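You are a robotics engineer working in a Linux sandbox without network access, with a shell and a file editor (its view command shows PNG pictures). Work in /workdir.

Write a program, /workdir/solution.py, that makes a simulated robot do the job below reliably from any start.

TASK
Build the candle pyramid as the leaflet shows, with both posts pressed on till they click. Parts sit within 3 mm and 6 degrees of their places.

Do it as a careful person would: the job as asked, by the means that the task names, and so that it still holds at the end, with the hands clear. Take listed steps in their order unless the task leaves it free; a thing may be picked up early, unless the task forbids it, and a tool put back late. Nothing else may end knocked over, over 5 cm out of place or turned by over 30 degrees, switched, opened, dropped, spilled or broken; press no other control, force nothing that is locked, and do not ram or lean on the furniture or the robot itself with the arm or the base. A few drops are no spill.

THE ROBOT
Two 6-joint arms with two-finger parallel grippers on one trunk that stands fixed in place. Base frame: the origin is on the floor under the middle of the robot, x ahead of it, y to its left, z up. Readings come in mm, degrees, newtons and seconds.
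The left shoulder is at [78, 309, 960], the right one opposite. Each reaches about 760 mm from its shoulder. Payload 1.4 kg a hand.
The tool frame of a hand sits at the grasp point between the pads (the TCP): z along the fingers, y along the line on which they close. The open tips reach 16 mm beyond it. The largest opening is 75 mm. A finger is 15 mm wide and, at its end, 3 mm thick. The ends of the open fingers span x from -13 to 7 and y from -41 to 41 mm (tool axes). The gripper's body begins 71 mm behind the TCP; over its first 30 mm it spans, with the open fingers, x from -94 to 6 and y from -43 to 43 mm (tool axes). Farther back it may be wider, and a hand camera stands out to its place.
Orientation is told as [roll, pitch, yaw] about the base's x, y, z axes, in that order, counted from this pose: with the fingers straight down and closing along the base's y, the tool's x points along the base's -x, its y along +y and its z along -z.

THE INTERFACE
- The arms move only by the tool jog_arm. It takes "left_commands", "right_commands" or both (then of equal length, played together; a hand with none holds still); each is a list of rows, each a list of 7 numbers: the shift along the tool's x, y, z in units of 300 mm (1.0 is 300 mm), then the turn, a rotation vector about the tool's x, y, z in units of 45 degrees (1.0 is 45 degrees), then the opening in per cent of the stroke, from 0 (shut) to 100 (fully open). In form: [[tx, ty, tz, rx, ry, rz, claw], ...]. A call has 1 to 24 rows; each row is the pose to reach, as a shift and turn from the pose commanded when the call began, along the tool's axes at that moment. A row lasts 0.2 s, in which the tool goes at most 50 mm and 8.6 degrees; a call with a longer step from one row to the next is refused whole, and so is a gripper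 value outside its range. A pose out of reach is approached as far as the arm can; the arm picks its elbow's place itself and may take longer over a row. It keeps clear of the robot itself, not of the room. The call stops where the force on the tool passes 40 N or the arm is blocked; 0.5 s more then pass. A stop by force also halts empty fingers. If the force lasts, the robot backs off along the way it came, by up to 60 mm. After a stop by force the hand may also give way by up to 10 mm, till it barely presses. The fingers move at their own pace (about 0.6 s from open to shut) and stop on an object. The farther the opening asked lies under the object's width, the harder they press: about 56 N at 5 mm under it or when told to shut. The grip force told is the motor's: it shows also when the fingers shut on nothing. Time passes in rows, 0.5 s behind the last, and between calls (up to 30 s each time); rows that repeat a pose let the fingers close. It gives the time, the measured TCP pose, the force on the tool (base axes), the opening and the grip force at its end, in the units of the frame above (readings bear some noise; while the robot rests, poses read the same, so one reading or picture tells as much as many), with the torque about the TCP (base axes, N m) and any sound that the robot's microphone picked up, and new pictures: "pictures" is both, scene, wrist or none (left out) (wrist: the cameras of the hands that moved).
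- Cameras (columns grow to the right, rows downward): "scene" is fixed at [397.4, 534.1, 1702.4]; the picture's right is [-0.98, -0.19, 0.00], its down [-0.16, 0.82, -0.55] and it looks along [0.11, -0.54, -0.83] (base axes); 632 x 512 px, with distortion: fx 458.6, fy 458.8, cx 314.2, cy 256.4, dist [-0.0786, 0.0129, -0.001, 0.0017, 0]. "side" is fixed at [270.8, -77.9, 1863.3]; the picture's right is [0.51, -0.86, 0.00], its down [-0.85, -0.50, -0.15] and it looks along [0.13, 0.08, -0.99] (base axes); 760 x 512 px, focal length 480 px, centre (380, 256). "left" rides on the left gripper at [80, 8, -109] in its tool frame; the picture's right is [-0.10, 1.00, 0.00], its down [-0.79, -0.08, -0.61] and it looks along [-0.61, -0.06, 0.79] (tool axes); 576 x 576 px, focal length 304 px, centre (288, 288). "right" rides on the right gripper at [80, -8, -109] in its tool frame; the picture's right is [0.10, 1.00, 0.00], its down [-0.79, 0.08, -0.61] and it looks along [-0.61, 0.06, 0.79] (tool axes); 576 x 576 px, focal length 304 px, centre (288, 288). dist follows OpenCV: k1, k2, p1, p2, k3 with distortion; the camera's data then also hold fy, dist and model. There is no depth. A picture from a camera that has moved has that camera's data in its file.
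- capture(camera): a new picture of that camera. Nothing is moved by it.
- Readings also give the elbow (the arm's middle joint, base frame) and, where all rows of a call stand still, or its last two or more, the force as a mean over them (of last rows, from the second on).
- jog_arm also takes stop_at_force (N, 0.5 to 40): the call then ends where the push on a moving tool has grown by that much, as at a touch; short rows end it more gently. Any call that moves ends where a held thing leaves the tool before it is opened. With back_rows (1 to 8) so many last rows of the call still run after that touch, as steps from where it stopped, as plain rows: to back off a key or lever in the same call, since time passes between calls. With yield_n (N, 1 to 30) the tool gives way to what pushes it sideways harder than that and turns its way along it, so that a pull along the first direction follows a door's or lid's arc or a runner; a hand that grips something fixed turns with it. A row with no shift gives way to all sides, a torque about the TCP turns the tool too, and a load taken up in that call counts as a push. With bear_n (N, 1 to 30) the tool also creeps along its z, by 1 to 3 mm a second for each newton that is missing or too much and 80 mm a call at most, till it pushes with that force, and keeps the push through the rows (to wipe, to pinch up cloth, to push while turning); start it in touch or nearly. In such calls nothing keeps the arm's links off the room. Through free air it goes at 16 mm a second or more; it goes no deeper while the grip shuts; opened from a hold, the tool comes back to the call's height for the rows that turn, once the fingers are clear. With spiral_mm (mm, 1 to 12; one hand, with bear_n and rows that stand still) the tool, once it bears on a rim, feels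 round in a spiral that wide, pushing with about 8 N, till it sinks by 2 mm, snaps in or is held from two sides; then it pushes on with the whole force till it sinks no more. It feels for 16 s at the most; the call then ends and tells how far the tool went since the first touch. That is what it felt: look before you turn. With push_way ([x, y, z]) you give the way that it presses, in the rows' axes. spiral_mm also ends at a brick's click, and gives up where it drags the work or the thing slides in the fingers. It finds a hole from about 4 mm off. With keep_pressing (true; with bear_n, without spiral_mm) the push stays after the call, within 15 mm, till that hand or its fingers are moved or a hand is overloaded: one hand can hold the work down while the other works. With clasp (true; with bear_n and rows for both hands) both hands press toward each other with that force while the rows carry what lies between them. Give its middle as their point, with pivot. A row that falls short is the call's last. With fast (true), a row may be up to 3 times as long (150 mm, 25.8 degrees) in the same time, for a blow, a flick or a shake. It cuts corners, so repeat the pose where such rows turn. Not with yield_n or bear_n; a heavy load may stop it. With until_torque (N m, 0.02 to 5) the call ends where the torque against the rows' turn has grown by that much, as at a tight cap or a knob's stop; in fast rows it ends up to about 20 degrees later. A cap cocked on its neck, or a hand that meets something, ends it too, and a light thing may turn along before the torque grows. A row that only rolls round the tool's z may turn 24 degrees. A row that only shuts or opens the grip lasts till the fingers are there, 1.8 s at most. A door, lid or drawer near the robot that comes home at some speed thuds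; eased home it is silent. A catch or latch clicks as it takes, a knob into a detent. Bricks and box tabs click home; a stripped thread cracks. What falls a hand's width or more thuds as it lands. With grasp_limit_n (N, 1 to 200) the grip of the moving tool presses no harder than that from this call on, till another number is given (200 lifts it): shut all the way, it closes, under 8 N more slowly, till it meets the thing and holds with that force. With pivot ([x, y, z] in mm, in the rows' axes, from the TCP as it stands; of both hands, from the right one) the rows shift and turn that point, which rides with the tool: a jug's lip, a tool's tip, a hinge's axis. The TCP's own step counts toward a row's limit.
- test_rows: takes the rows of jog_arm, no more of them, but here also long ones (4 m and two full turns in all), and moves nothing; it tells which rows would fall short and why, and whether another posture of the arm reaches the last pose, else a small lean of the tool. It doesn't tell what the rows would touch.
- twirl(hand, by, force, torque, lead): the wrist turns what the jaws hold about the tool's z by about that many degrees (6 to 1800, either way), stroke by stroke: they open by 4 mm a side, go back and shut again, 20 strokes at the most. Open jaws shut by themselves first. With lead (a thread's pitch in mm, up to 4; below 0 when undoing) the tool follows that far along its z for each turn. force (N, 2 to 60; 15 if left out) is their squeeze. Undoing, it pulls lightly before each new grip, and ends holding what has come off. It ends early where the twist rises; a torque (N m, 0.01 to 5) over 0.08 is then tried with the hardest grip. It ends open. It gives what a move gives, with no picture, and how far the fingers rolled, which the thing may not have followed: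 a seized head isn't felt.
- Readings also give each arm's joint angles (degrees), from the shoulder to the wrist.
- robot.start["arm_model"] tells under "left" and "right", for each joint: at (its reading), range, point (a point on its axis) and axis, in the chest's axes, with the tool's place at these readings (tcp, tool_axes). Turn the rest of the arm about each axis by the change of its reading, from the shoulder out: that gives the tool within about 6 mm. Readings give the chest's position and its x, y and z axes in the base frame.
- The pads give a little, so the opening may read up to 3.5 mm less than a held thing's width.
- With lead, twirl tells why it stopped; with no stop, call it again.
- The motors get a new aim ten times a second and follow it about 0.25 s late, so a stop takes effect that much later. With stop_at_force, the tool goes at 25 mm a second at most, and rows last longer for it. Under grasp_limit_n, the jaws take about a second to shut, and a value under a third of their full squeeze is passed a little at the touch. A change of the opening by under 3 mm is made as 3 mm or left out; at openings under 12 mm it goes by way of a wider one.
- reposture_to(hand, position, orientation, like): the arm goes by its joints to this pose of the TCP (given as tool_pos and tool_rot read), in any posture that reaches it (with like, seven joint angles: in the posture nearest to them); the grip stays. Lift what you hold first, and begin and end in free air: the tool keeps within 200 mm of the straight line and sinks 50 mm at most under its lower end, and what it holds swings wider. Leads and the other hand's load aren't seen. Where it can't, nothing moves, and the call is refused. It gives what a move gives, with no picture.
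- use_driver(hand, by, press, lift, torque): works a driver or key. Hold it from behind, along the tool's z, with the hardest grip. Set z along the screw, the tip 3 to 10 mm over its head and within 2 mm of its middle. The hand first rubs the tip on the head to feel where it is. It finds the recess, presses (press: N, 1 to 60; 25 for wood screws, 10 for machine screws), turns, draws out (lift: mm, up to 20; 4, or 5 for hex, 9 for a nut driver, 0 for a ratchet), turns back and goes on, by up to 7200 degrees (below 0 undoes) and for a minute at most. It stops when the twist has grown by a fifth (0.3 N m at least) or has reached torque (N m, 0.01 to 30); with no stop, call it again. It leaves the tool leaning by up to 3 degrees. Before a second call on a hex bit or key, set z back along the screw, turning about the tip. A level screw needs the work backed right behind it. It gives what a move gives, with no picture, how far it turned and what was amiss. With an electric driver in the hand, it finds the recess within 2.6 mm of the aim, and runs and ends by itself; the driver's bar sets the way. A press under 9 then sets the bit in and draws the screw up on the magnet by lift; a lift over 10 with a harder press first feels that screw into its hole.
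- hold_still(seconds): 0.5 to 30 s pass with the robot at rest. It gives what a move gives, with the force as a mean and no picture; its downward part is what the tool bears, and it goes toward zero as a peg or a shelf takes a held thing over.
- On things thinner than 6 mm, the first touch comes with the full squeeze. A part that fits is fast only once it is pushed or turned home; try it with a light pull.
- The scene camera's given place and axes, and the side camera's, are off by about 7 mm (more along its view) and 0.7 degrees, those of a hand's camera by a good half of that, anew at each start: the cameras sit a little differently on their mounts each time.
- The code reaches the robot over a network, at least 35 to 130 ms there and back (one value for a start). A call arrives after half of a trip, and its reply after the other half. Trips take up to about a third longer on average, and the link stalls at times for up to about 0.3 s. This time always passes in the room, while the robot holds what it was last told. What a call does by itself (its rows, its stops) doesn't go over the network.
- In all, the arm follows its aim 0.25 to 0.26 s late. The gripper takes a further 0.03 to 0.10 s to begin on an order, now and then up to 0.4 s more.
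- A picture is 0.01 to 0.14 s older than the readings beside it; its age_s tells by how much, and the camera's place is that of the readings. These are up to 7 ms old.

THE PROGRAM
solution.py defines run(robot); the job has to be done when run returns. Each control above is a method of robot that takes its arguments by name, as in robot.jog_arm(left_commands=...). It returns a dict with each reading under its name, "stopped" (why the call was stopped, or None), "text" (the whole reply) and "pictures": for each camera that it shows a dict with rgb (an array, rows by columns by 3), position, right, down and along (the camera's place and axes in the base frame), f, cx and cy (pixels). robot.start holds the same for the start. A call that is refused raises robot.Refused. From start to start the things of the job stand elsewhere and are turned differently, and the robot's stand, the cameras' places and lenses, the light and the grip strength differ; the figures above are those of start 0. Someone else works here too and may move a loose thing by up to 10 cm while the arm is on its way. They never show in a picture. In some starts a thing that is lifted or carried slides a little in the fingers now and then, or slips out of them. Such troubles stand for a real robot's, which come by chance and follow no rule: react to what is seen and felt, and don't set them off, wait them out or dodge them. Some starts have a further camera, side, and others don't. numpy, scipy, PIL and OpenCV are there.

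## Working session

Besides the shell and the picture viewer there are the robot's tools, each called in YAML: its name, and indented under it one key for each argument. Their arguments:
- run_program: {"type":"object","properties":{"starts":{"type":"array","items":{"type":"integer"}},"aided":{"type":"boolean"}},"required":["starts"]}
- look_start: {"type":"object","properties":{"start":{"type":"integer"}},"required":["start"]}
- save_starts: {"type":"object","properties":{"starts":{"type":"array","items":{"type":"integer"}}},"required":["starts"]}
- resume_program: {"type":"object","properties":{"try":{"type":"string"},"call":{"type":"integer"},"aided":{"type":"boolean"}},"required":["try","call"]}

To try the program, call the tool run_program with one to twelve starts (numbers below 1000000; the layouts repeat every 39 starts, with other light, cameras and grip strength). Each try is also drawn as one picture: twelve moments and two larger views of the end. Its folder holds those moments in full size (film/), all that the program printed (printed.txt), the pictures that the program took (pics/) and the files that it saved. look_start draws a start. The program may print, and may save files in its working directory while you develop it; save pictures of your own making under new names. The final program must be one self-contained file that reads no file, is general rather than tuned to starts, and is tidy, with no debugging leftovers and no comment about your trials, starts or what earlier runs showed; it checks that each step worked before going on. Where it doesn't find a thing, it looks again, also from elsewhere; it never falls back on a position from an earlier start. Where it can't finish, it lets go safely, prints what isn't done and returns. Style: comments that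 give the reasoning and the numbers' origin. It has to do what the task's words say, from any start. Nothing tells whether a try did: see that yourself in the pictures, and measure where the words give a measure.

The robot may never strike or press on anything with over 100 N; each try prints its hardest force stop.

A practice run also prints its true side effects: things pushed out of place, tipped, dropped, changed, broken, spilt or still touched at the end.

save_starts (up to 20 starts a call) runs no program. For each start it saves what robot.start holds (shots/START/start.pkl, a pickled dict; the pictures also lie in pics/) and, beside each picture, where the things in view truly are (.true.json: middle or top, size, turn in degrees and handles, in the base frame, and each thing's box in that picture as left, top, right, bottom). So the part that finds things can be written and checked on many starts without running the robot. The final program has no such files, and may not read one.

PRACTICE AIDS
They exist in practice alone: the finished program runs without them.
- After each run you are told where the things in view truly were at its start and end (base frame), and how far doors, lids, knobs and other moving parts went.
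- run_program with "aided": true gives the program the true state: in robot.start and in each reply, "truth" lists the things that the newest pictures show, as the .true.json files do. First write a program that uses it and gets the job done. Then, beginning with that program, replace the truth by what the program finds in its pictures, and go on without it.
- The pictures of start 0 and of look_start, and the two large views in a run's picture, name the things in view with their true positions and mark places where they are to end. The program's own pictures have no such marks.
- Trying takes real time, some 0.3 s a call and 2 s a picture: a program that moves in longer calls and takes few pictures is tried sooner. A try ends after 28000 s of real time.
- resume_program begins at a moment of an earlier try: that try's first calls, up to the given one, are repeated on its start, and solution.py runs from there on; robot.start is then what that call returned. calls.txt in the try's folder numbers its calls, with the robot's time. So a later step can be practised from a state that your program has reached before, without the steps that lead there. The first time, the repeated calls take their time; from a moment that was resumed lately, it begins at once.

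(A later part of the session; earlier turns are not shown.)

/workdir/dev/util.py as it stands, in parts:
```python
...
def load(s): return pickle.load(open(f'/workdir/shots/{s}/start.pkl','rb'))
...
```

run_program:
  starts: [40,41,49,52,55,57,61,64,75,76]
  aided: true

```text
start 40: the program ran to its end; ended at 69 s after 48 calls; force stops 0; side effects: none; picture: runs/016_start40/film.png
truly, at the start (base frame, mm): pyramid base middle [341.0, 52.0, 761.0], turned 179.0 degrees; brass candle cup middle [297.0, 437.0, 762.0], turned 73.0 degrees; pyramid candle middle [345.0, 415.0, 786.0], turned -90.0 degrees; brass candle cup middle [227.0, 427.0, 756.0], turned 161.0 degrees; pyramid candle middle [345.0, 355.0, 786.0], turned -90.0 degrees; brass candle cup middle [257.0, 301.0, 762.0], turned -144.0 degrees; pyramid candle middle [345.0, 295.0, 786.0], turned -90.0 degrees; brass candle cup middle [275.0, 235.0, 762.0], turned -90.0 degrees; pyramid candle middle [345.0, 235.0, 786.0], turned -90.0 degrees; turntable middle [248.0, -215.0, 769.0], turned -6.0 degrees; carol singer middle [462.0, -321.0, 775.0], turned 121.0 degrees; carol singer middle [409.0, -357.0, 749.0], turned -1.0 degrees; carol singer middle [416.0, -272.0, 775.0], turned 116.0 degrees; cross bar middle [544.0, -162.0, 758.0], turned 91.0 degrees; spindle middle [500.0, -286.0, 839.0], turned -90.0 degrees; fan wheel middle [470.0, 325.0, 768.0], turned -90.0 degrees
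truly, at the end (base frame, mm): pyramid base middle [341.0, 52.0, 761.0], turned 179.0 degrees; brass candle cup middle [297.0, 437.0, 762.0], turned 73.0 degrees; pyramid candle middle [345.0, 415.0, 786.0], turned -90.0 degrees; brass candle cup middle [227.0, 427.0, 756.0], turned 161.0 degrees; pyramid candle middle [345.0, 355.0, 786.0], turned -90.0 degrees; brass candle cup middle [257.0, 301.0, 762.0], turned -144.0 degrees; pyramid candle middle [345.0, 295.0, 786.0], turned -90.0 degrees; brass candle cup middle [275.0, 235.0, 762.0], turned -90.0 degrees; pyramid candle middle [345.0, 235.0, 786.0], turned -90.0 degrees; turntable middle [248.0, -215.0, 769.0], turned -6.0 degrees; carol singer middle [462.0, -321.0, 775.0], turned 121.0 degrees; carol singer middle [409.0, -357.0, 749.0], turned -1.0 degrees; carol singer middle [416.0, -272.0, 775.0], turned 116.0 degrees; cross bar middle [544.0, -162.0, 758.0], turned 91.0 degrees; spindle middle [500.0, -286.0, 839.0], turned -90.0 degrees; fan wheel middle [470.0, 325.0, 768.0], turned -90.0 degrees
calls 49 pics 22 real 79 cpu 1

start 41: the program ran to its end; ended at 72 s after 49 calls; force stops 0; side effects: none; picture: runs/016_start41/film.png
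truly, at the start (base frame, mm): pyramid base middle [391.0, 81.0, 761.0], turned -90.0 degrees; brass candle cup middle [225.0, 305.0, 756.0], turned -116.0 degrees; pyramid candle middle [345.0, 415.0, 786.0], turned -90.0 degrees; brass candle cup middle [298.0, 354.0, 762.0], turned -19.0 degrees; pyramid candle middle [345.0, 355.0, 786.0], turned -90.0 degrees; brass candle cup middle [227.0, 198.0, 756.0], turned 103.0 degrees; pyramid candle middle [345.0, 295.0, 786.0], turned -90.0 degrees; brass candle cup middle [305.0, 231.0, 762.0], turned -90.0 degrees; pyramid candle middle [345.0, 235.0, 786.0], turned -90.0 degrees; turntable middle [302.0, -147.0, 769.0], turned -90.0 degrees; carol singer middle [245.0, -250.0, 775.0], turned -135.0 degrees; carol singer middle [452.0, -243.0, 775.0], turned 130.0 degrees; carol singer middle [456.0, -336.0, 766.0], turned 99.0 degrees; cross bar middle [405.0, -205.0, 758.0], turned -90.0 degrees; spindle middle [500.0, -286.0, 839.0], turned -90.0 degrees; fan wheel middle [470.0, 325.0, 768.0], turned -90.0 degrees
truly, at the end (base frame, mm): pyramid base middle [391.0, 81.0, 761.0], turned -90.0 degrees; brass candle cup middle [225.0, 305.0, 756.0], turned -116.0 degrees; pyramid candle middle [345.0, 415.0, 786.0], turned -90.0 degrees; brass candle cup middle [298.0, 354.0, 762.0], turned -19.0 degrees; pyramid candle middle [345.0, 355.0, 786.0], turned -90.0 degrees; brass candle cup middle [227.0, 198.0, 756.0], turned 103.0 degrees; pyramid candle middle [345.0, 295.0, 786.0], turned -90.0 degrees; brass candle cup middle [305.0, 231.0, 762.0], turned -90.0 degrees; pyramid candle middle [345.0, 235.0, 786.0], turned -90.0 degrees; turntable middle [302.0, -147.0, 769.0], turned -90.0 degrees;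 carol singer middle [245.0, -250.0, 775.0], turned -135.0 degrees; carol singer middle [452.0, -243.0, 775.0], turned 130.0 degrees; carol singer middle [456.0, -336.0, 766.0], turned 99.0 degrees; cross bar middle [405.0, -205.0, 758.0], turned -90.0 degrees; spindle middle [500.0, -286.0, 839.0], turned -90.0 degrees; fan wheel middle [470.0, 325.0, 768.0], turned -90.0 degrees
calls 50 pics 22 real 82 cpu 1

start 49: the program ran to its end; ended at 71 s after 49 calls; force stops 0; side effects: none; picture: runs/016_start49/film.png
truly, at the start (base frame, mm): pyramid base middle [423.0, -41.0, 761.0], turned -96.0 degrees; brass candle cup middle [346.0, 366.0, 756.0], turned -180.0 degrees; pyramid candle middle [445.0, 315.0, 786.0], turned -90.0 degrees; brass candle cup middle [532.0, 344.0, 762.0], turned 58.0 degrees; pyramid candle middle [445.0, 255.0, 786.0], turned -90.0 degrees; brass candle cup middle [307.0, 196.0, 755.0], turned -87.0 degrees; pyramid candle middle [445.0, 195.0, 786.0], turned -90.0 degrees; brass candle cup middle [395.0, 115.0, 762.0], turned 105.0 degrees; pyramid candle middle [445.0, 135.0, 786.0], turned -90.0 degrees; turntable middle [337.0, -317.0, 769.0], turned 180.0 degrees; carol singer middle [558.0, -188.0, 775.0], turned -147.0 degrees; carol singer middle [501.0, -394.0, 775.0], turned -116.0 degrees; carol singer middle [435.0, -244.0, 775.0], turned 31.0 degrees; cross bar middle [481.0, -258.0, 758.0], turned -89.0 degrees; spindle middle [600.0, -386.0, 839.0], turned -90.0 degrees; fan wheel middle [570.0, 225.0, 768.0], turned -90.0 degrees
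truly, at the end (base frame, mm): pyramid base middle [423.0, -41.0, 761.0], turned -96.0 degrees; brass candle cup middle [346.0, 366.0, 756.0], turned -180.0 degrees; pyramid candle middle [445.0, 315.0, 786.0], turned -90.0 degrees; brass candle cup middle [532.0, 344.0, 762.0], turned 58.0 degrees; pyramid candle middle [445.0, 255.0, 786.0], turned -90.0 degrees; brass candle cup middle [307.0, 196.0, 755.0], turned -87.0 degrees; pyramid candle middle [445.0, 195.0, 786.0], turned -90.0 degrees; brass candle cup middle [395.0, 115.0, 762.0], turned 105.0 degrees; pyramid candle middle [445.0, 135.0, 786.0], turned -90.0 degrees; turntable middle [337.0, -317.0, 769.0], turned 180.0 degrees; carol singer middle [558.0, -188.0, 775.0], turned -147.0 degrees; carol singer middle [501.0, -394.0, 775.0], turned -116.0 degrees; carol singer middle [435.0, -244.0, 775.0], turned 31.0 degrees; cross bar middle [481.0, -258.0, 758.0], turned -89.0 degrees; spindle middle [600.0, -386.0, 839.0], turned -90.0 degrees; fan wheel middle [570.0, 225.0, 768.0], turned -90.0 degrees
calls 50 pics 22 real 85 cpu 1

start 52: the program ran to its end; ended at 72 s after 49 calls; force stops 0; side effects: none; picture: runs/016_start52/film.png
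truly, at the start (base frame, mm): pyramid base middle [374.0, -43.0, 761.0], turned -92.0 degrees; brass candle cup middle [233.0, 369.0, 755.0], turned -168.0 degrees; pyramid candle middle [297.0, 311.0, 786.0], turned -85.0 degrees; brass candle cup middle [251.0, 245.0, 762.0], turned -147.0 degrees; pyramid candle middle [301.0, 252.0, 786.0], turned -85.0 degrees; brass candle cup middle [388.0, 111.0, 762.0], turned 177.0 degrees; pyramid candle middle [306.0, 192.0, 786.0], turned -85.0 degrees; brass candle cup middle [213.0, 50.0, 753.0], turned -95.0 degrees; pyramid candle middle [311.0, 132.0, 786.0], turned -85.0 degrees; turntable middle [257.0, -251.0, 769.0], turned -86.0 degrees; carol singer middle [231.0, -346.0, 775.0], turned -86.0 degrees; carol singer middle [266.0, -400.0, 775.0], turned -25.0 degrees; carol singer middle [324.0, -398.0, 775.0], turned -140.0 degrees; cross bar middle [364.0, -303.0, 758.0], turned -86.0 degrees; spindle middle [464.0, -378.0, 839.0], turned -86.0 degrees; fan wheel middle [428.0, 232.0, 768.0], turned -85.0 degrees
truly, at the end (base frame, mm): pyramid base middle [374.0, -43.0, 761.0], turned -92.0 degrees; brass candle cup middle [233.0, 369.0, 755.0], turned -168.0 degrees; pyramid candle middle [297.0, 311.0, 786.0], turned -85.0 degrees; brass candle cup middle [251.0, 245.0, 762.0], turned -147.0 degrees; pyramid candle middle [301.0, 252.0, 786.0], turned -85.0 degrees; brass candle cup middle [388.0, 111.0, 762.0], turned 177.0 degrees; pyramid candle middle [306.0, 192.0, 786.0], turned -85.0 degrees; brass candle cup middle [213.0, 50.0, 753.0], turned -95.0 degrees; pyramid candle middle [311.0, 132.0, 786.0], turned -85.0 degrees; turntable middle [257.0, -251.0, 769.0], turned -86.0 degrees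; carol singer middle [231.0, -346.0, 775.0], turned -86.0 degrees; carol singer middle [266.0, -400.0, 775.0], turned -25.0 degrees; carol singer middle [324.0, -398.0, 775.0], turned -140.0 degrees; cross bar middle [364.0, -303.0, 758.0], turned -86.0 degrees; spindle middle [464.0, -378.0, 839.0], turned -86.0 degrees; fan wheel middle [428.0, 232.0, 768.0], turned -85.0 degrees
calls 50 pics 22 real 86 cpu 1

start 55: the program ran to its end; ended at 76 s after 50 calls; force stops 0; side effects: none; picture: runs/016_start55/film.png
truly, at the start (base frame, mm): pyramid base middle [343.0, -25.0, 761.0], turned 179.0 degrees; brass candle cup middle [180.0, 356.0, 753.0], turned 129.0 degrees; pyramid candle middle [295.0, 315.0, 786.0], turned -90.0 degrees; brass candle cup middle [225.0, 255.0, 762.0], turned -90.0 degrees; pyramid candle middle [295.0, 255.0, 786.0], turned -90.0 degrees; brass candle cup middle [195.0, 136.0, 762.0], turned 61.0 degrees; pyramid candle middle [295.0, 195.0, 786.0], turned -90.0 degrees; brass candle cup middle [194.0, 64.0, 753.0], turned -66.0 degrees; pyramid candle middle [295.0, 135.0, 786.0], turned -90.0 degrees; turntable middle [223.0, -246.0, 769.0], turned -44.0 degrees; carol singer middle [331.0, -184.0, 775.0], turned -11.0 degrees; carol singer middle [282.0, -371.0, 775.0], turned 106.0 degrees; carol singer middle [400.0, -385.0, 775.0], turned -25.0 degrees; cross bar middle [386.0, -270.0, 758.0], turned -101.0 degrees; spindle middle [435.0, -384.0, 839.0], turned -94.0 degrees; fan wheel middle [420.0, 225.0, 768.0], turned -90.0 degrees
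truly, at the end (base frame, mm): pyramid base middle [343.0, -25.0, 761.0], turned 179.0 degrees; brass candle cup middle [180.0, 356.0, 753.0], turned 129.0 degrees; pyramid candle middle [295.0, 315.0, 786.0], turned -90.0 degrees; brass candle cup middle [225.0, 255.0, 762.0], turned -90.0 degrees; pyramid candle middle [295.0, 255.0, 786.0], turned -90.0 degrees; brass candle cup middle [195.0, 136.0, 762.0], turned 61.0 degrees; pyramid candle middle [295.0, 195.0, 786.0], turned -90.0 degrees; brass candle cup middle [194.0, 64.0, 753.0], turned -66.0 degrees; pyramid candle middle [295.0, 135.0, 786.0], turned -90.0 degrees; turntable middle [223.0, -246.0, 769.0], turned -44.0 degrees; carol singer middle [331.0, -184.0, 775.0], turned -11.0 degrees; carol singer middle [282.0, -371.0, 775.0], turned 106.0 degrees; carol singer middle [400.0, -385.0, 775.0], turned -25.0 degrees; cross bar middle [386.0, -270.0, 758.0], turned -101.0 degrees; spindle middle [435.0, -384.0, 839.0], turned -94.0 degrees; fan wheel middle [420.0, 225.0, 768.0], turned -90.0 degrees
calls 51 pics 22 real 84 cpu 1

start 57: the program ran to its end; ended at 63 s after 48 calls; force stops 0; side effects: none; picture: runs/016_start57/film.png
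truly, at the start (base frame, mm): pyramid base middle [589.0, 72.0, 761.0], turned -90.0 degrees; brass candle cup middle [546.0, 458.0, 756.0], turned 111.0 degrees; pyramid candle middle [495.0, 415.0, 786.0], turned -90.0 degrees; brass candle cup middle [436.0, 364.0, 762.0], turned 1.0 degrees; pyramid candle middle [495.0, 355.0, 786.0], turned -90.0 degrees; brass candle cup middle [425.0, 295.0, 762.0], turned -90.0 degrees; pyramid candle middle [495.0, 295.0, 786.0], turned -90.0 degrees; brass candle cup middle [422.0, 140.0, 753.0], turned 38.0 degrees; pyramid candle middle [495.0, 235.0, 786.0], turned -90.0 degrees; turntable middle [396.0, -163.0, 769.0], turned -42.0 degrees; carol singer middle [574.0, -362.0, 750.0], turned -4.0 degrees; carol singer middle [603.0, -289.0, 775.0], turned 69.0 degrees; carol singer middle [395.0, -294.0, 775.0], turned 4.0 degrees; cross bar middle [555.0, -205.0, 758.0], turned -90.0 degrees; spindle middle [650.0, -286.0, 839.0], turned -90.0 degrees; fan wheel middle [620.0, 325.0, 768.0], turned -90.0 degrees
truly, at the end (base frame, mm): pyramid base middle [589.0, 72.0, 761.0], turned -90.0 degrees; brass candle cup middle [546.0, 458.0, 756.0], turned 111.0 degrees; pyramid candle middle [495.0, 415.0, 786.0], turned -90.0 degrees; brass candle cup middle [436.0, 364.0, 762.0], turned 1.0 degrees; pyramid candle middle [495.0, 355.0, 786.0], turned -90.0 degrees; brass candle cup middle [425.0, 295.0, 762.0], turned -90.0 degrees; pyramid candle middle [495.0, 295.0, 786.0], turned -90.0 degrees; brass candle cup middle [422.0, 140.0, 753.0], turned 38.0 degrees; pyramid candle middle [495.0, 235.0, 786.0], turned -90.0 degrees; turntable middle [396.0, -163.0, 769.0], turned -42.0 degrees; carol singer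 middle [574.0, -362.0, 750.0], turned -4.0 degrees; carol singer middle [603.0, -289.0, 775.0], turned 69.0 degrees; carol singer middle [395.0, -294.0, 775.0], turned 4.0 degrees; cross bar middle [555.0, -205.0, 758.0], turned -90.0 degrees; spindle middle [650.0, -286.0, 839.0], turned -90.0 degrees; fan wheel middle [620.0, 325.0, 768.0], turned -90.0 degrees
calls 49 pics 22 real 77 cpu 1

start 61: the program ran to its end; ended at 69 s after 48 calls; force stops 0; side effects: none; picture: runs/016_start61/film.png
truly, at the start (base frame, mm): pyramid base middle [510.0, -40.0, 761.0], turned -90.0 degrees; brass candle cup middle [375.0, 315.0, 762.0], turned -90.0 degrees; pyramid candle middle [445.0, 315.0, 786.0], turned -90.0 degrees; brass candle cup middle [375.0, 255.0, 762.0], turned -90.0 degrees; pyramid candle middle [445.0, 255.0, 786.0], turned -90.0 degrees; brass candle cup middle [555.0, 91.0, 756.0], turned -31.0 degrees; pyramid candle middle [445.0, 195.0, 786.0], turned -90.0 degrees; brass candle cup middle [350.0, 1.0, 753.0], turned -95.0 degrees; pyramid candle middle [445.0, 135.0, 786.0], turned -90.0 degrees; turntable middle [402.0, -247.0, 769.0], turned -90.0 degrees; carol singer middle [416.0, -438.0, 766.0], turned 81.0 degrees; carol singer middle [529.0, -157.0, 762.0], turned -147.0 degrees; carol singer middle [467.0, -379.0, 775.0], turned -159.0 degrees; cross bar middle [505.0, -305.0, 758.0], turned -90.0 degrees; spindle middle [600.0, -386.0, 839.0], turned -90.0 degrees; fan wheel middle [570.0, 225.0, 768.0], turned -90.0 degrees
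truly, at the end (base frame, mm): pyramid base middle [510.0, -40.0, 761.0], turned -90.0 degrees; brass candle cup middle [375.0, 315.0, 762.0], turned -90.0 degrees; pyramid candle middle [445.0, 315.0, 786.0], turned -90.0 degrees; brass candle cup middle [375.0, 255.0, 762.0], turned -90.0 degrees; pyramid candle middle [445.0, 255.0, 786.0], turned -90.0 degrees; brass candle cup middle [555.0, 91.0, 756.0], turned -31.0 degrees; pyramid candle middle [445.0, 195.0, 786.0], turned -90.0 degrees; brass candle cup middle [350.0, 1.0, 753.0], turned -95.0 degrees; pyramid candle middle [445.0, 135.0, 786.0], turned -90.0 degrees; turntable middle [402.0, -247.0, 769.0], turned -90.0 degrees; carol singer middle [416.0, -438.0, 766.0], turned 81.0 degrees; carol singer middle [529.0, -157.0, 762.0], turned -147.0 degrees; carol singer middle [467.0, -379.0, 775.0], turned -159.0 degrees; cross bar middle [505.0, -305.0, 758.0], turned -90.0 degrees; spindle middle [600.0, -386.0, 839.0], turned -90.0 degrees; fan wheel middle [570.0, 225.0, 768.0], turned -90.0 degrees
calls 49 pics 22 real 76 cpu 1

start 64: the program ran to its end; ended at 70 s after 48 calls; force stops 0; side effects: none; picture: runs/016_start64/film.png
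truly, at the start (base frame, mm): pyramid base middle [386.0, 114.0, 761.0], turned -93.0 degrees; brass candle cup middle [195.0, 506.0, 756.0], turned 10.0 degrees; pyramid candle middle [292.0, 463.0, 786.0], turned -90.0 degrees; brass candle cup middle [293.0, 508.0, 753.0], turned 166.0 degrees; pyramid candle middle [292.0, 403.0, 786.0], turned -90.0 degrees; brass candle cup middle [205.0, 306.0, 762.0], turned 160.0 degrees; pyramid candle middle [292.0, 343.0, 786.0], turned -90.0 degrees; brass candle cup middle [228.0, 233.0, 756.0], turned 76.0 degrees; pyramid candle middle [292.0, 283.0, 786.0], turned -90.0 degrees; turntable middle [208.0, -99.0, 769.0], turned -62.0 degrees; carol singer middle [179.0, -250.0, 766.0], turned -29.0 degrees; carol singer middle [398.0, -229.0, 775.0], turned -102.0 degrees; carol singer middle [251.0, -235.0, 775.0], turned -132.0 degrees; cross bar middle [355.0, -155.0, 758.0], turned -90.0 degrees; spindle middle [450.0, -236.0, 839.0], turned -90.0 degrees; fan wheel middle [417.0, 373.0, 768.0], turned -90.0 degrees
truly, at the end (base frame, mm): pyramid base middle [386.0, 114.0, 761.0], turned -93.0 degrees; brass candle cup middle [195.0, 506.0, 756.0], turned 10.0 degrees; pyramid candle middle [292.0, 463.0, 786.0], turned -90.0 degrees; brass candle cup middle [293.0, 508.0, 753.0], turned 166.0 degrees; pyramid candle middle [292.0, 403.0, 786.0], turned -90.0 degrees; brass candle cup middle [205.0, 306.0, 762.0], turned 160.0 degrees; pyramid candle middle [292.0, 343.0, 786.0], turned -90.0 degrees; brass candle cup middle [228.0, 233.0, 756.0], turned 76.0 degrees; pyramid candle middle [292.0, 283.0, 786.0], turned -90.0 degrees; turntable middle [208.0, -99.0, 769.0], turned -62.0 degrees; carol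 singer middle [179.0, -250.0, 766.0], turned -29.0 degrees; carol singer middle [398.0, -229.0, 775.0], turned -102.0 degrees; carol singer middle [251.0, -235.0, 775.0], turned -132.0 degrees; cross bar middle [355.0, -155.0, 758.0], turned -90.0 degrees; spindle middle [450.0, -236.0, 839.0], turned -90.0 degrees; fan wheel middle [417.0, 373.0, 768.0], turned -90.0 degrees
calls 49 pics 22 real 83 cpu 1

start 75: the program ran to its end; ended at 67 s after 48 calls; force stops 0; side effects: none; picture: runs/016_start75/film.png
truly, at the start (base frame, mm): pyramid base middle [441.0, 110.0, 761.0], turned -11.0 degrees; brass candle cup middle [268.0, 489.0, 762.0], turned 52.0 degrees; pyramid candle middle [345.0, 465.0, 786.0], turned -90.0 degrees; brass candle cup middle [300.0, 396.0, 762.0], turned -170.0 degrees; pyramid candle middle [345.0, 405.0, 786.0], turned -90.0 degrees; brass candle cup middle [247.0, 174.0, 753.0], turned 169.0 degrees; pyramid candle middle [345.0, 345.0, 786.0], turned -90.0 degrees; brass candle cup middle [249.0, 242.0, 757.0], turned -168.0 degrees; pyramid candle middle [345.0, 285.0, 786.0], turned -90.0 degrees; turntable middle [256.0, -103.0, 769.0], turned -178.0 degrees; carol singer middle [227.0, -245.0, 766.0], turned -171.0 degrees; carol singer middle [274.0, -212.0, 775.0], turned -77.0 degrees; carol singer middle [341.0, -323.0, 749.0], turned -178.0 degrees; cross bar middle [433.0, -174.0, 758.0], turned 122.0 degrees; spindle middle [512.0, -237.0, 839.0], turned -90.0 degrees; fan wheel middle [469.0, 396.0, 768.0], turned -104.0 degrees
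truly, at the end (base frame, mm): pyramid base middle [441.0, 110.0, 761.0], turned -11.0 degrees; brass candle cup middle [268.0, 489.0, 762.0], turned 52.0 degrees; pyramid candle middle [345.0, 465.0, 786.0], turned -90.0 degrees; brass candle cup middle [300.0, 396.0, 762.0], turned -170.0 degrees; pyramid candle middle [345.0, 405.0, 786.0], turned -90.0 degrees; brass candle cup middle [247.0, 174.0, 753.0], turned 169.0 degrees; pyramid candle middle [345.0, 345.0, 786.0], turned -90.0 degrees; brass candle cup middle [249.0, 242.0, 757.0], turned -168.0 degrees; pyramid candle middle [345.0, 285.0, 786.0], turned -90.0 degrees; turntable middle [256.0, -103.0, 769.0], turned -178.0 degrees; carol singer middle [227.0, -245.0, 766.0], turned -171.0 degrees; carol singer middle [274.0, -212.0, 775.0], turned -77.0 degrees; carol singer middle [341.0, -323.0, 749.0], turned -178.0 degrees; cross bar middle [433.0, -174.0, 758.0], turned 122.0 degrees; spindle middle [512.0, -237.0, 839.0], turned -90.0 degrees; fan wheel middle [469.0, 396.0, 768.0], turned -104.0 degrees
calls 49 pics 22 real 79 cpu 1

start 76: the program ran to its end; ended at 61 s after 48 calls; force stops 0; side effects: none; picture: runs/016_start76/film.png
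truly, at the start (base frame, mm): pyramid base middle [608.0, 18.0, 761.0], turned -93.0 degrees; brass candle cup middle [577.0, 393.0, 762.0], turned -177.0 degrees; pyramid candle middle [495.0, 365.0, 786.0], turned -90.0 degrees; brass candle cup middle [504.0, 407.0, 753.0], turned 87.0 degrees; pyramid candle middle [495.0, 305.0, 786.0], turned -90.0 degrees; brass candle cup middle [398.0, 82.0, 753.0], turned -115.0 degrees; pyramid candle middle [495.0, 245.0, 786.0], turned -90.0 degrees; brass candle cup middle [398.0, 245.0, 762.0], turned -129.0 degrees; pyramid candle middle [495.0, 185.0, 786.0], turned -90.0 degrees; turntable middle [424.0, -199.0, 769.0], turned 98.0 degrees; carol singer middle [534.0, -312.0, 775.0], turned 28.0 degrees; carol singer middle [483.0, -388.0, 766.0], turned -179.0 degrees; carol singer middle [408.0, -301.0, 775.0], turned -47.0 degrees; cross bar middle [591.0, -278.0, 758.0], turned 83.0 degrees; spindle middle [650.0, -336.0, 839.0], turned -90.0 degrees; fan wheel middle [620.0, 275.0, 768.0], turned -90.0 degrees
truly, at the end (base frame, mm): pyramid base middle [608.0, 18.0, 761.0], turned -93.0 degrees; brass candle cup middle [577.0, 393.0, 762.0], turned -177.0 degrees; pyramid candle middle [495.0, 365.0, 786.0], turned -90.0 degrees; brass candle cup middle [504.0, 407.0, 753.0], turned 87.0 degrees; pyramid candle middle [495.0, 305.0, 786.0], turned -90.0 degrees; brass candle cup middle [398.0, 82.0, 753.0], turned -115.0 degrees; pyramid candle middle [495.0, 245.0, 786.0], turned -90.0 degrees; brass candle cup middle [398.0, 245.0, 762.0], turned -129.0 degrees; pyramid candle middle [495.0, 185.0, 786.0], turned -90.0 degrees; turntable middle [424.0, -199.0, 769.0], turned 98.0 degrees; carol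 singer middle [534.0, -312.0, 775.0], turned 28.0 degrees; carol singer middle [483.0, -388.0, 766.0], turned -179.0 degrees; carol singer middle [408.0, -301.0, 775.0], turned -47.0 degrees; cross bar middle [591.0, -278.0, 758.0], turned 83.0 degrees; spindle middle [650.0, -336.0, 839.0], turned -90.0 degrees; fan wheel middle [620.0, 275.0, 768.0], turned -90.0 degrees
calls 49 pics 22 real 79 cpu 1
```

```bash
cd /workdir && rm -rf runs/014_* && cat > dev/data.py <<'E'
"""Loads recorded runs (dev/rec.py format)."""
import pickle, glob, cv2, numpy as np
def logof(run):
    d=glob.glob(f'/workdir/runs/{run}*')[0]
    L=pickle.load(open(d+'/log.pkl','rb'));E=pickle.load(open(d+'/extra.pkl','rb'))
    return L,E
def pic(entry,side):
    p=dict(entry[2]['pictures'][side]);p['rgb']=cv2.imdecode(p['rgb'],1);return p
def sheet(ims,cols,path,size=None):
    if size: ims=[cv2.resize(i,size,interpolation=cv2.INTER_AREA if size[0]<i.shape[1] else cv2.INTER_CUBIC) for i in ims]
    ims=list(ims)
    while len(ims)%cols: ims.append(np.zeros_like(ims[0]))
    cv2.imwrite(path,np.vstack([np.hstack(ims[i:i+cols]) for i in range(0,len(ims),cols)]))
E
cd dev && python - <<'E'
from data import *
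L,E=logof('015_start39')
ims=[np.ascontiguousarray(pic(L[e[5]],e[1])['rgb'][::-1,::-1,::-1]) for e in E]
sheet(ims[:12],4,'../v/a.png',(480,480));sheet(ims[12:],5,'../v/b.png',(380,380))
E
```

```text
(no output)
```

View /workdir/v/a.png

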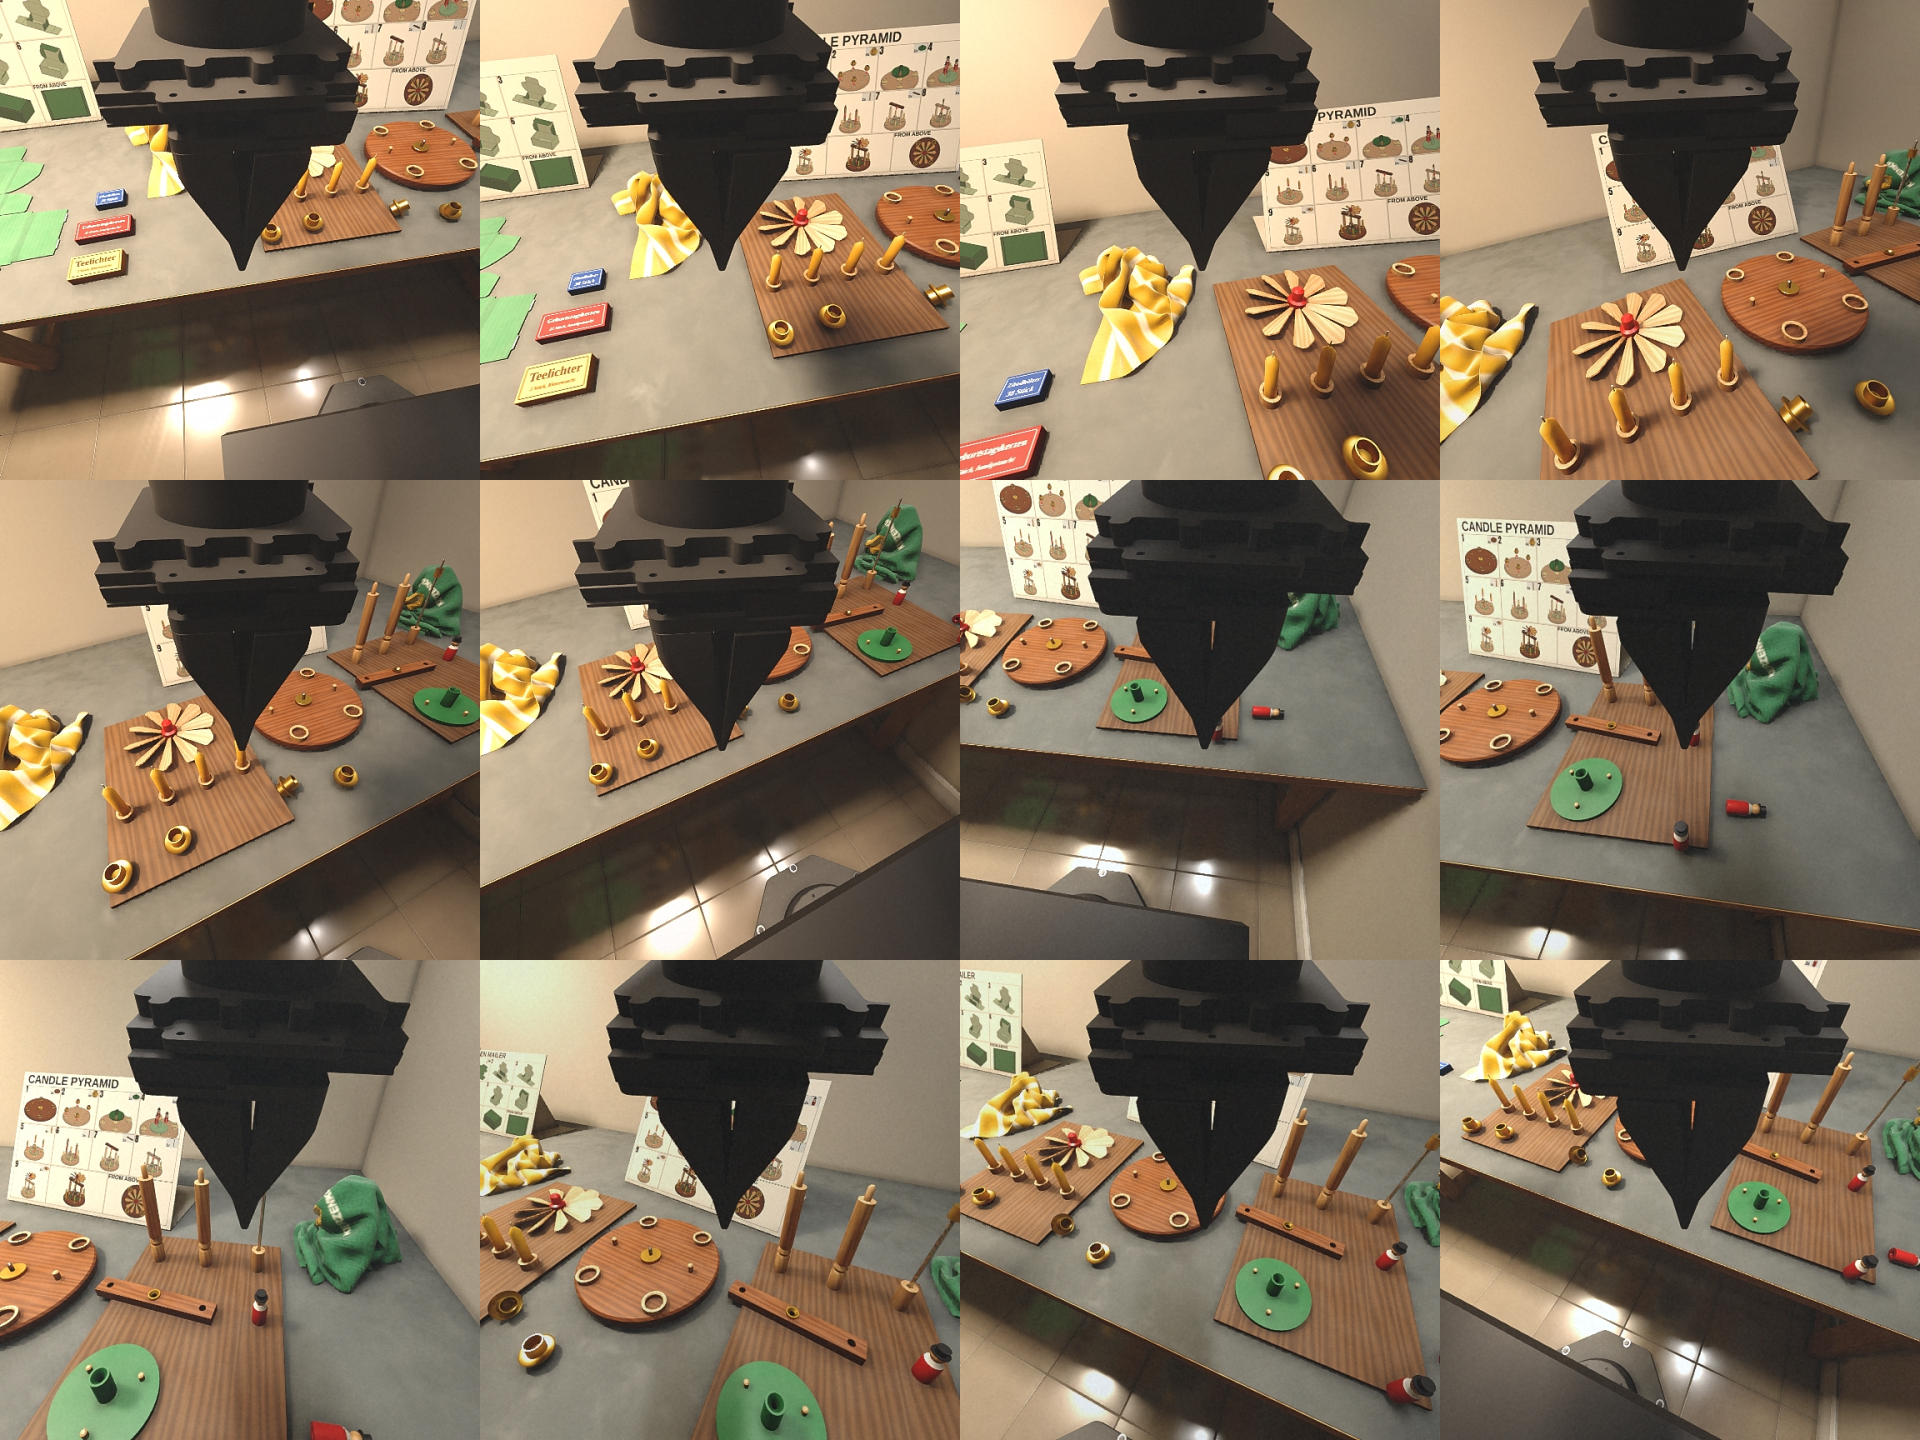

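View /workdir/start0/pics/000_scene.png

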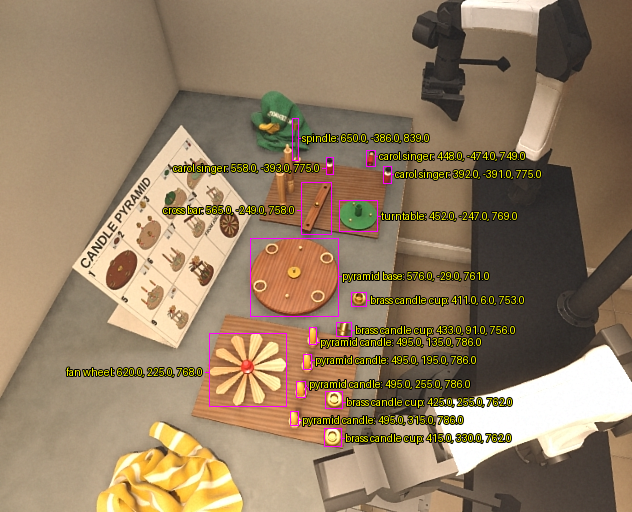

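```bash
cd /workdir
cd dev && python - <<'E'
from data import *
ims=[]
for s in (40,41,49,52,55,57,61,64,75,76):
    L,E=logof(f'016_start{s}')
    for k in (4,10):
        e=E[k];ims.append(np.ascontiguousarray(pic(L[e[5]],e[1])['rgb'][::-1,::-1,::-1]))
sheet(ims,5,'../v/a.png',(384,384))
E
```

```text
(no output)
```

View /workdir/v/a.png

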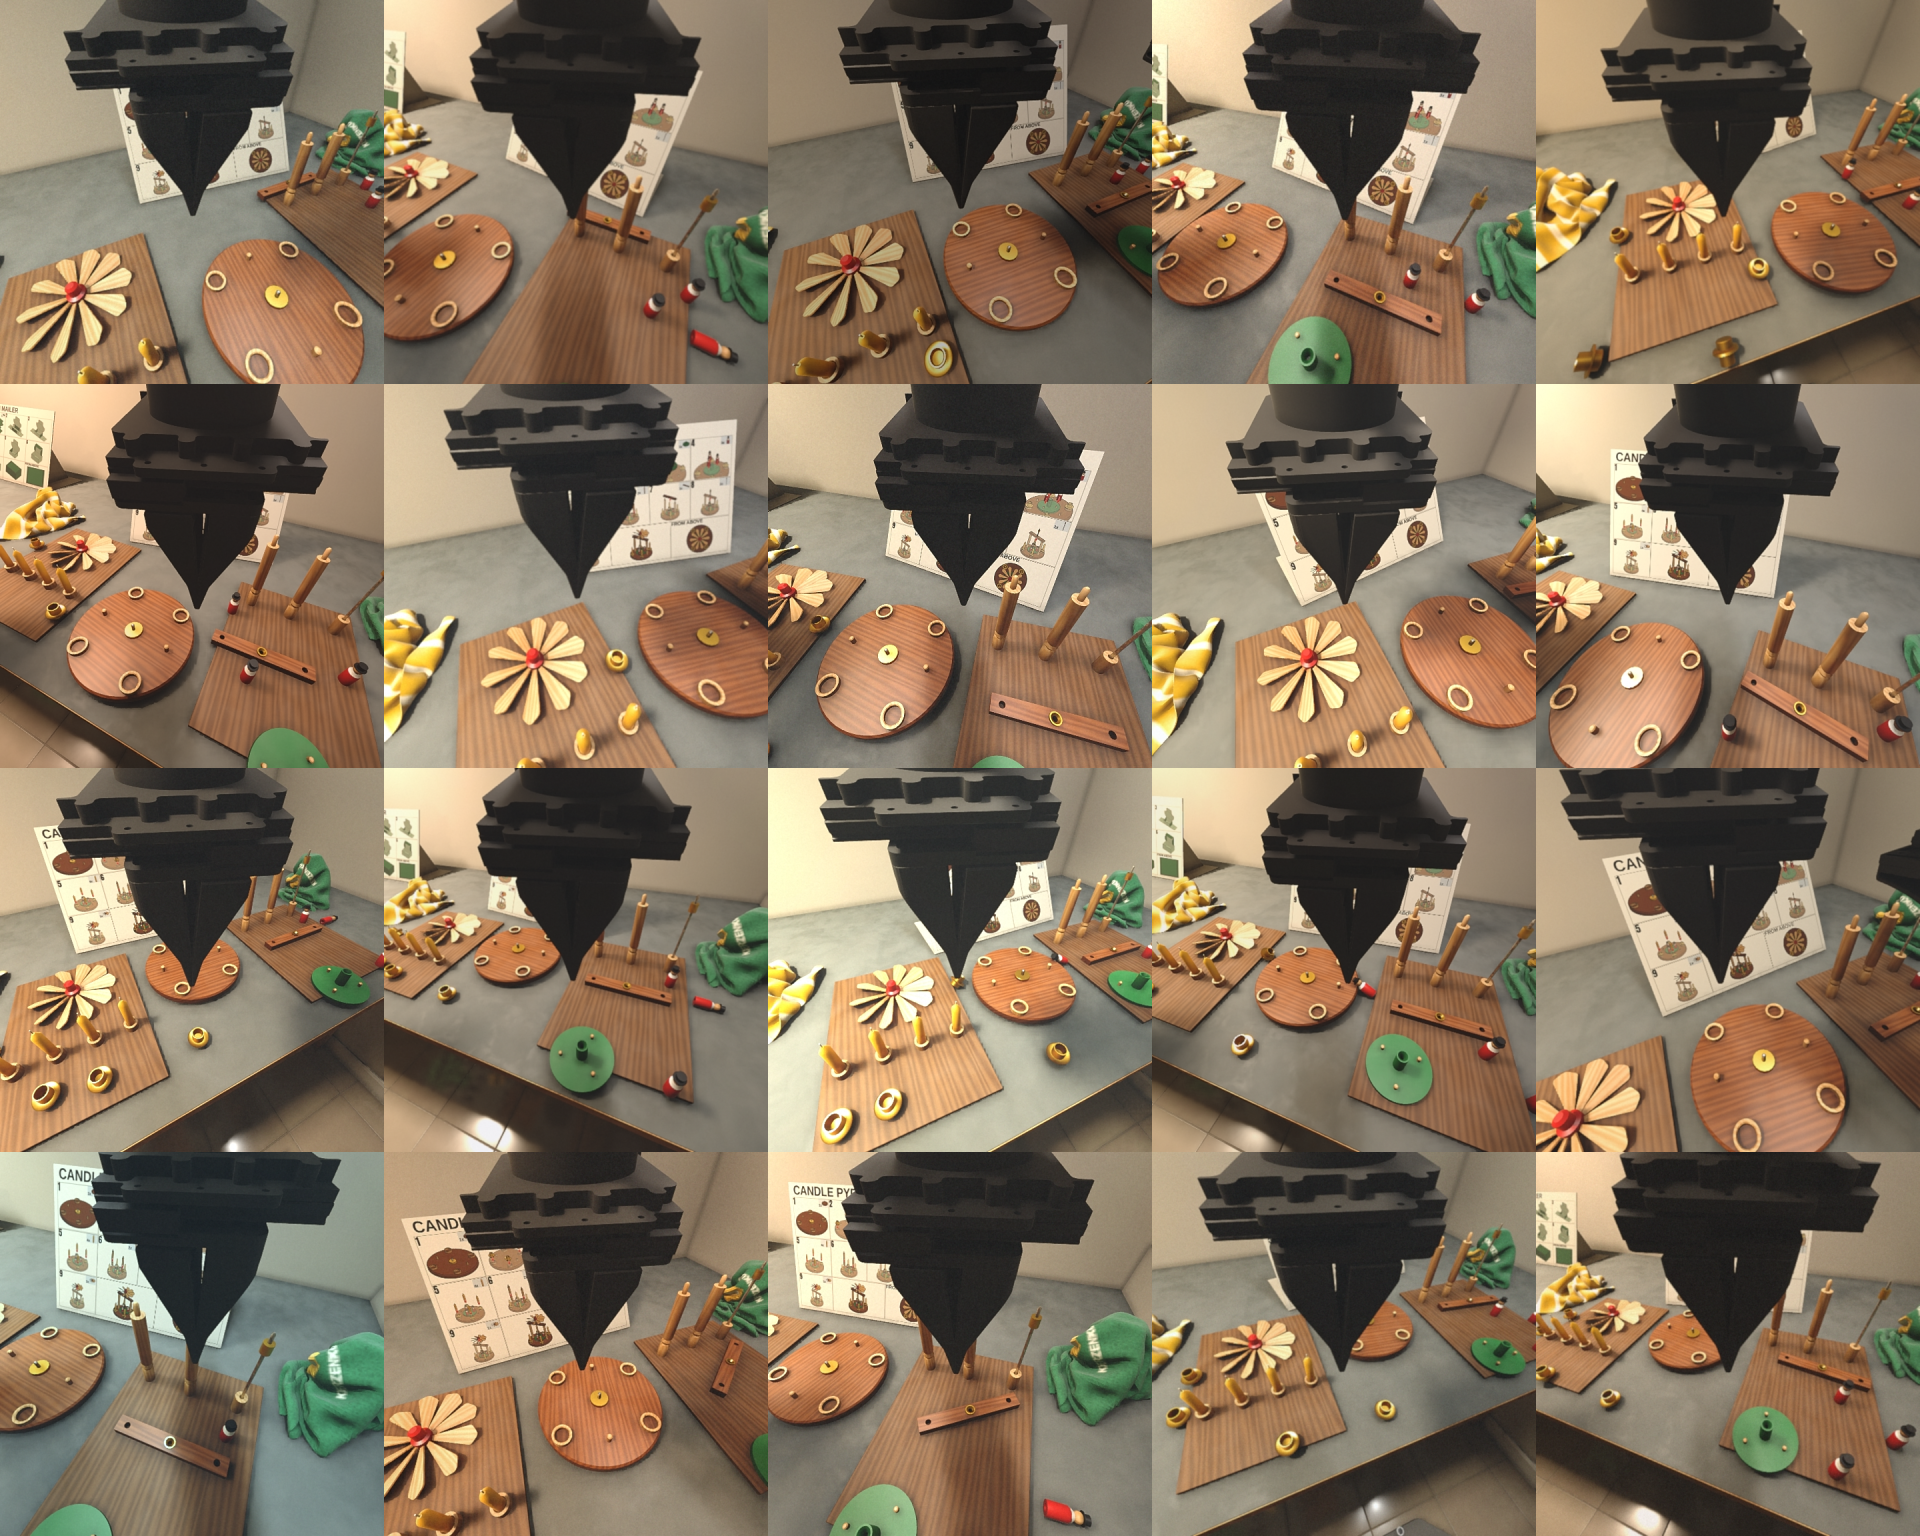

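```bash
cd /workdir/dev && python - <<'E'
from data import *
ims=[]
for s in (40,52,61,64):
    L,E=logof(f'016_start{s}')
    for side in('left','right'):
        P=np.array([pic(L[e[5]],side)['rgb'] for e in E if e[1]==side and e[0]=='cal'])
        m=P.max(0)[...,::-1][200:420,150:430]
        ims.append(np.ascontiguousarray((np.sqrt(m/255.)*255).astype(np.uint8)))
sheet(ims,2,'../v/a.png',(560,440))
E
```

```text
(no output)
```

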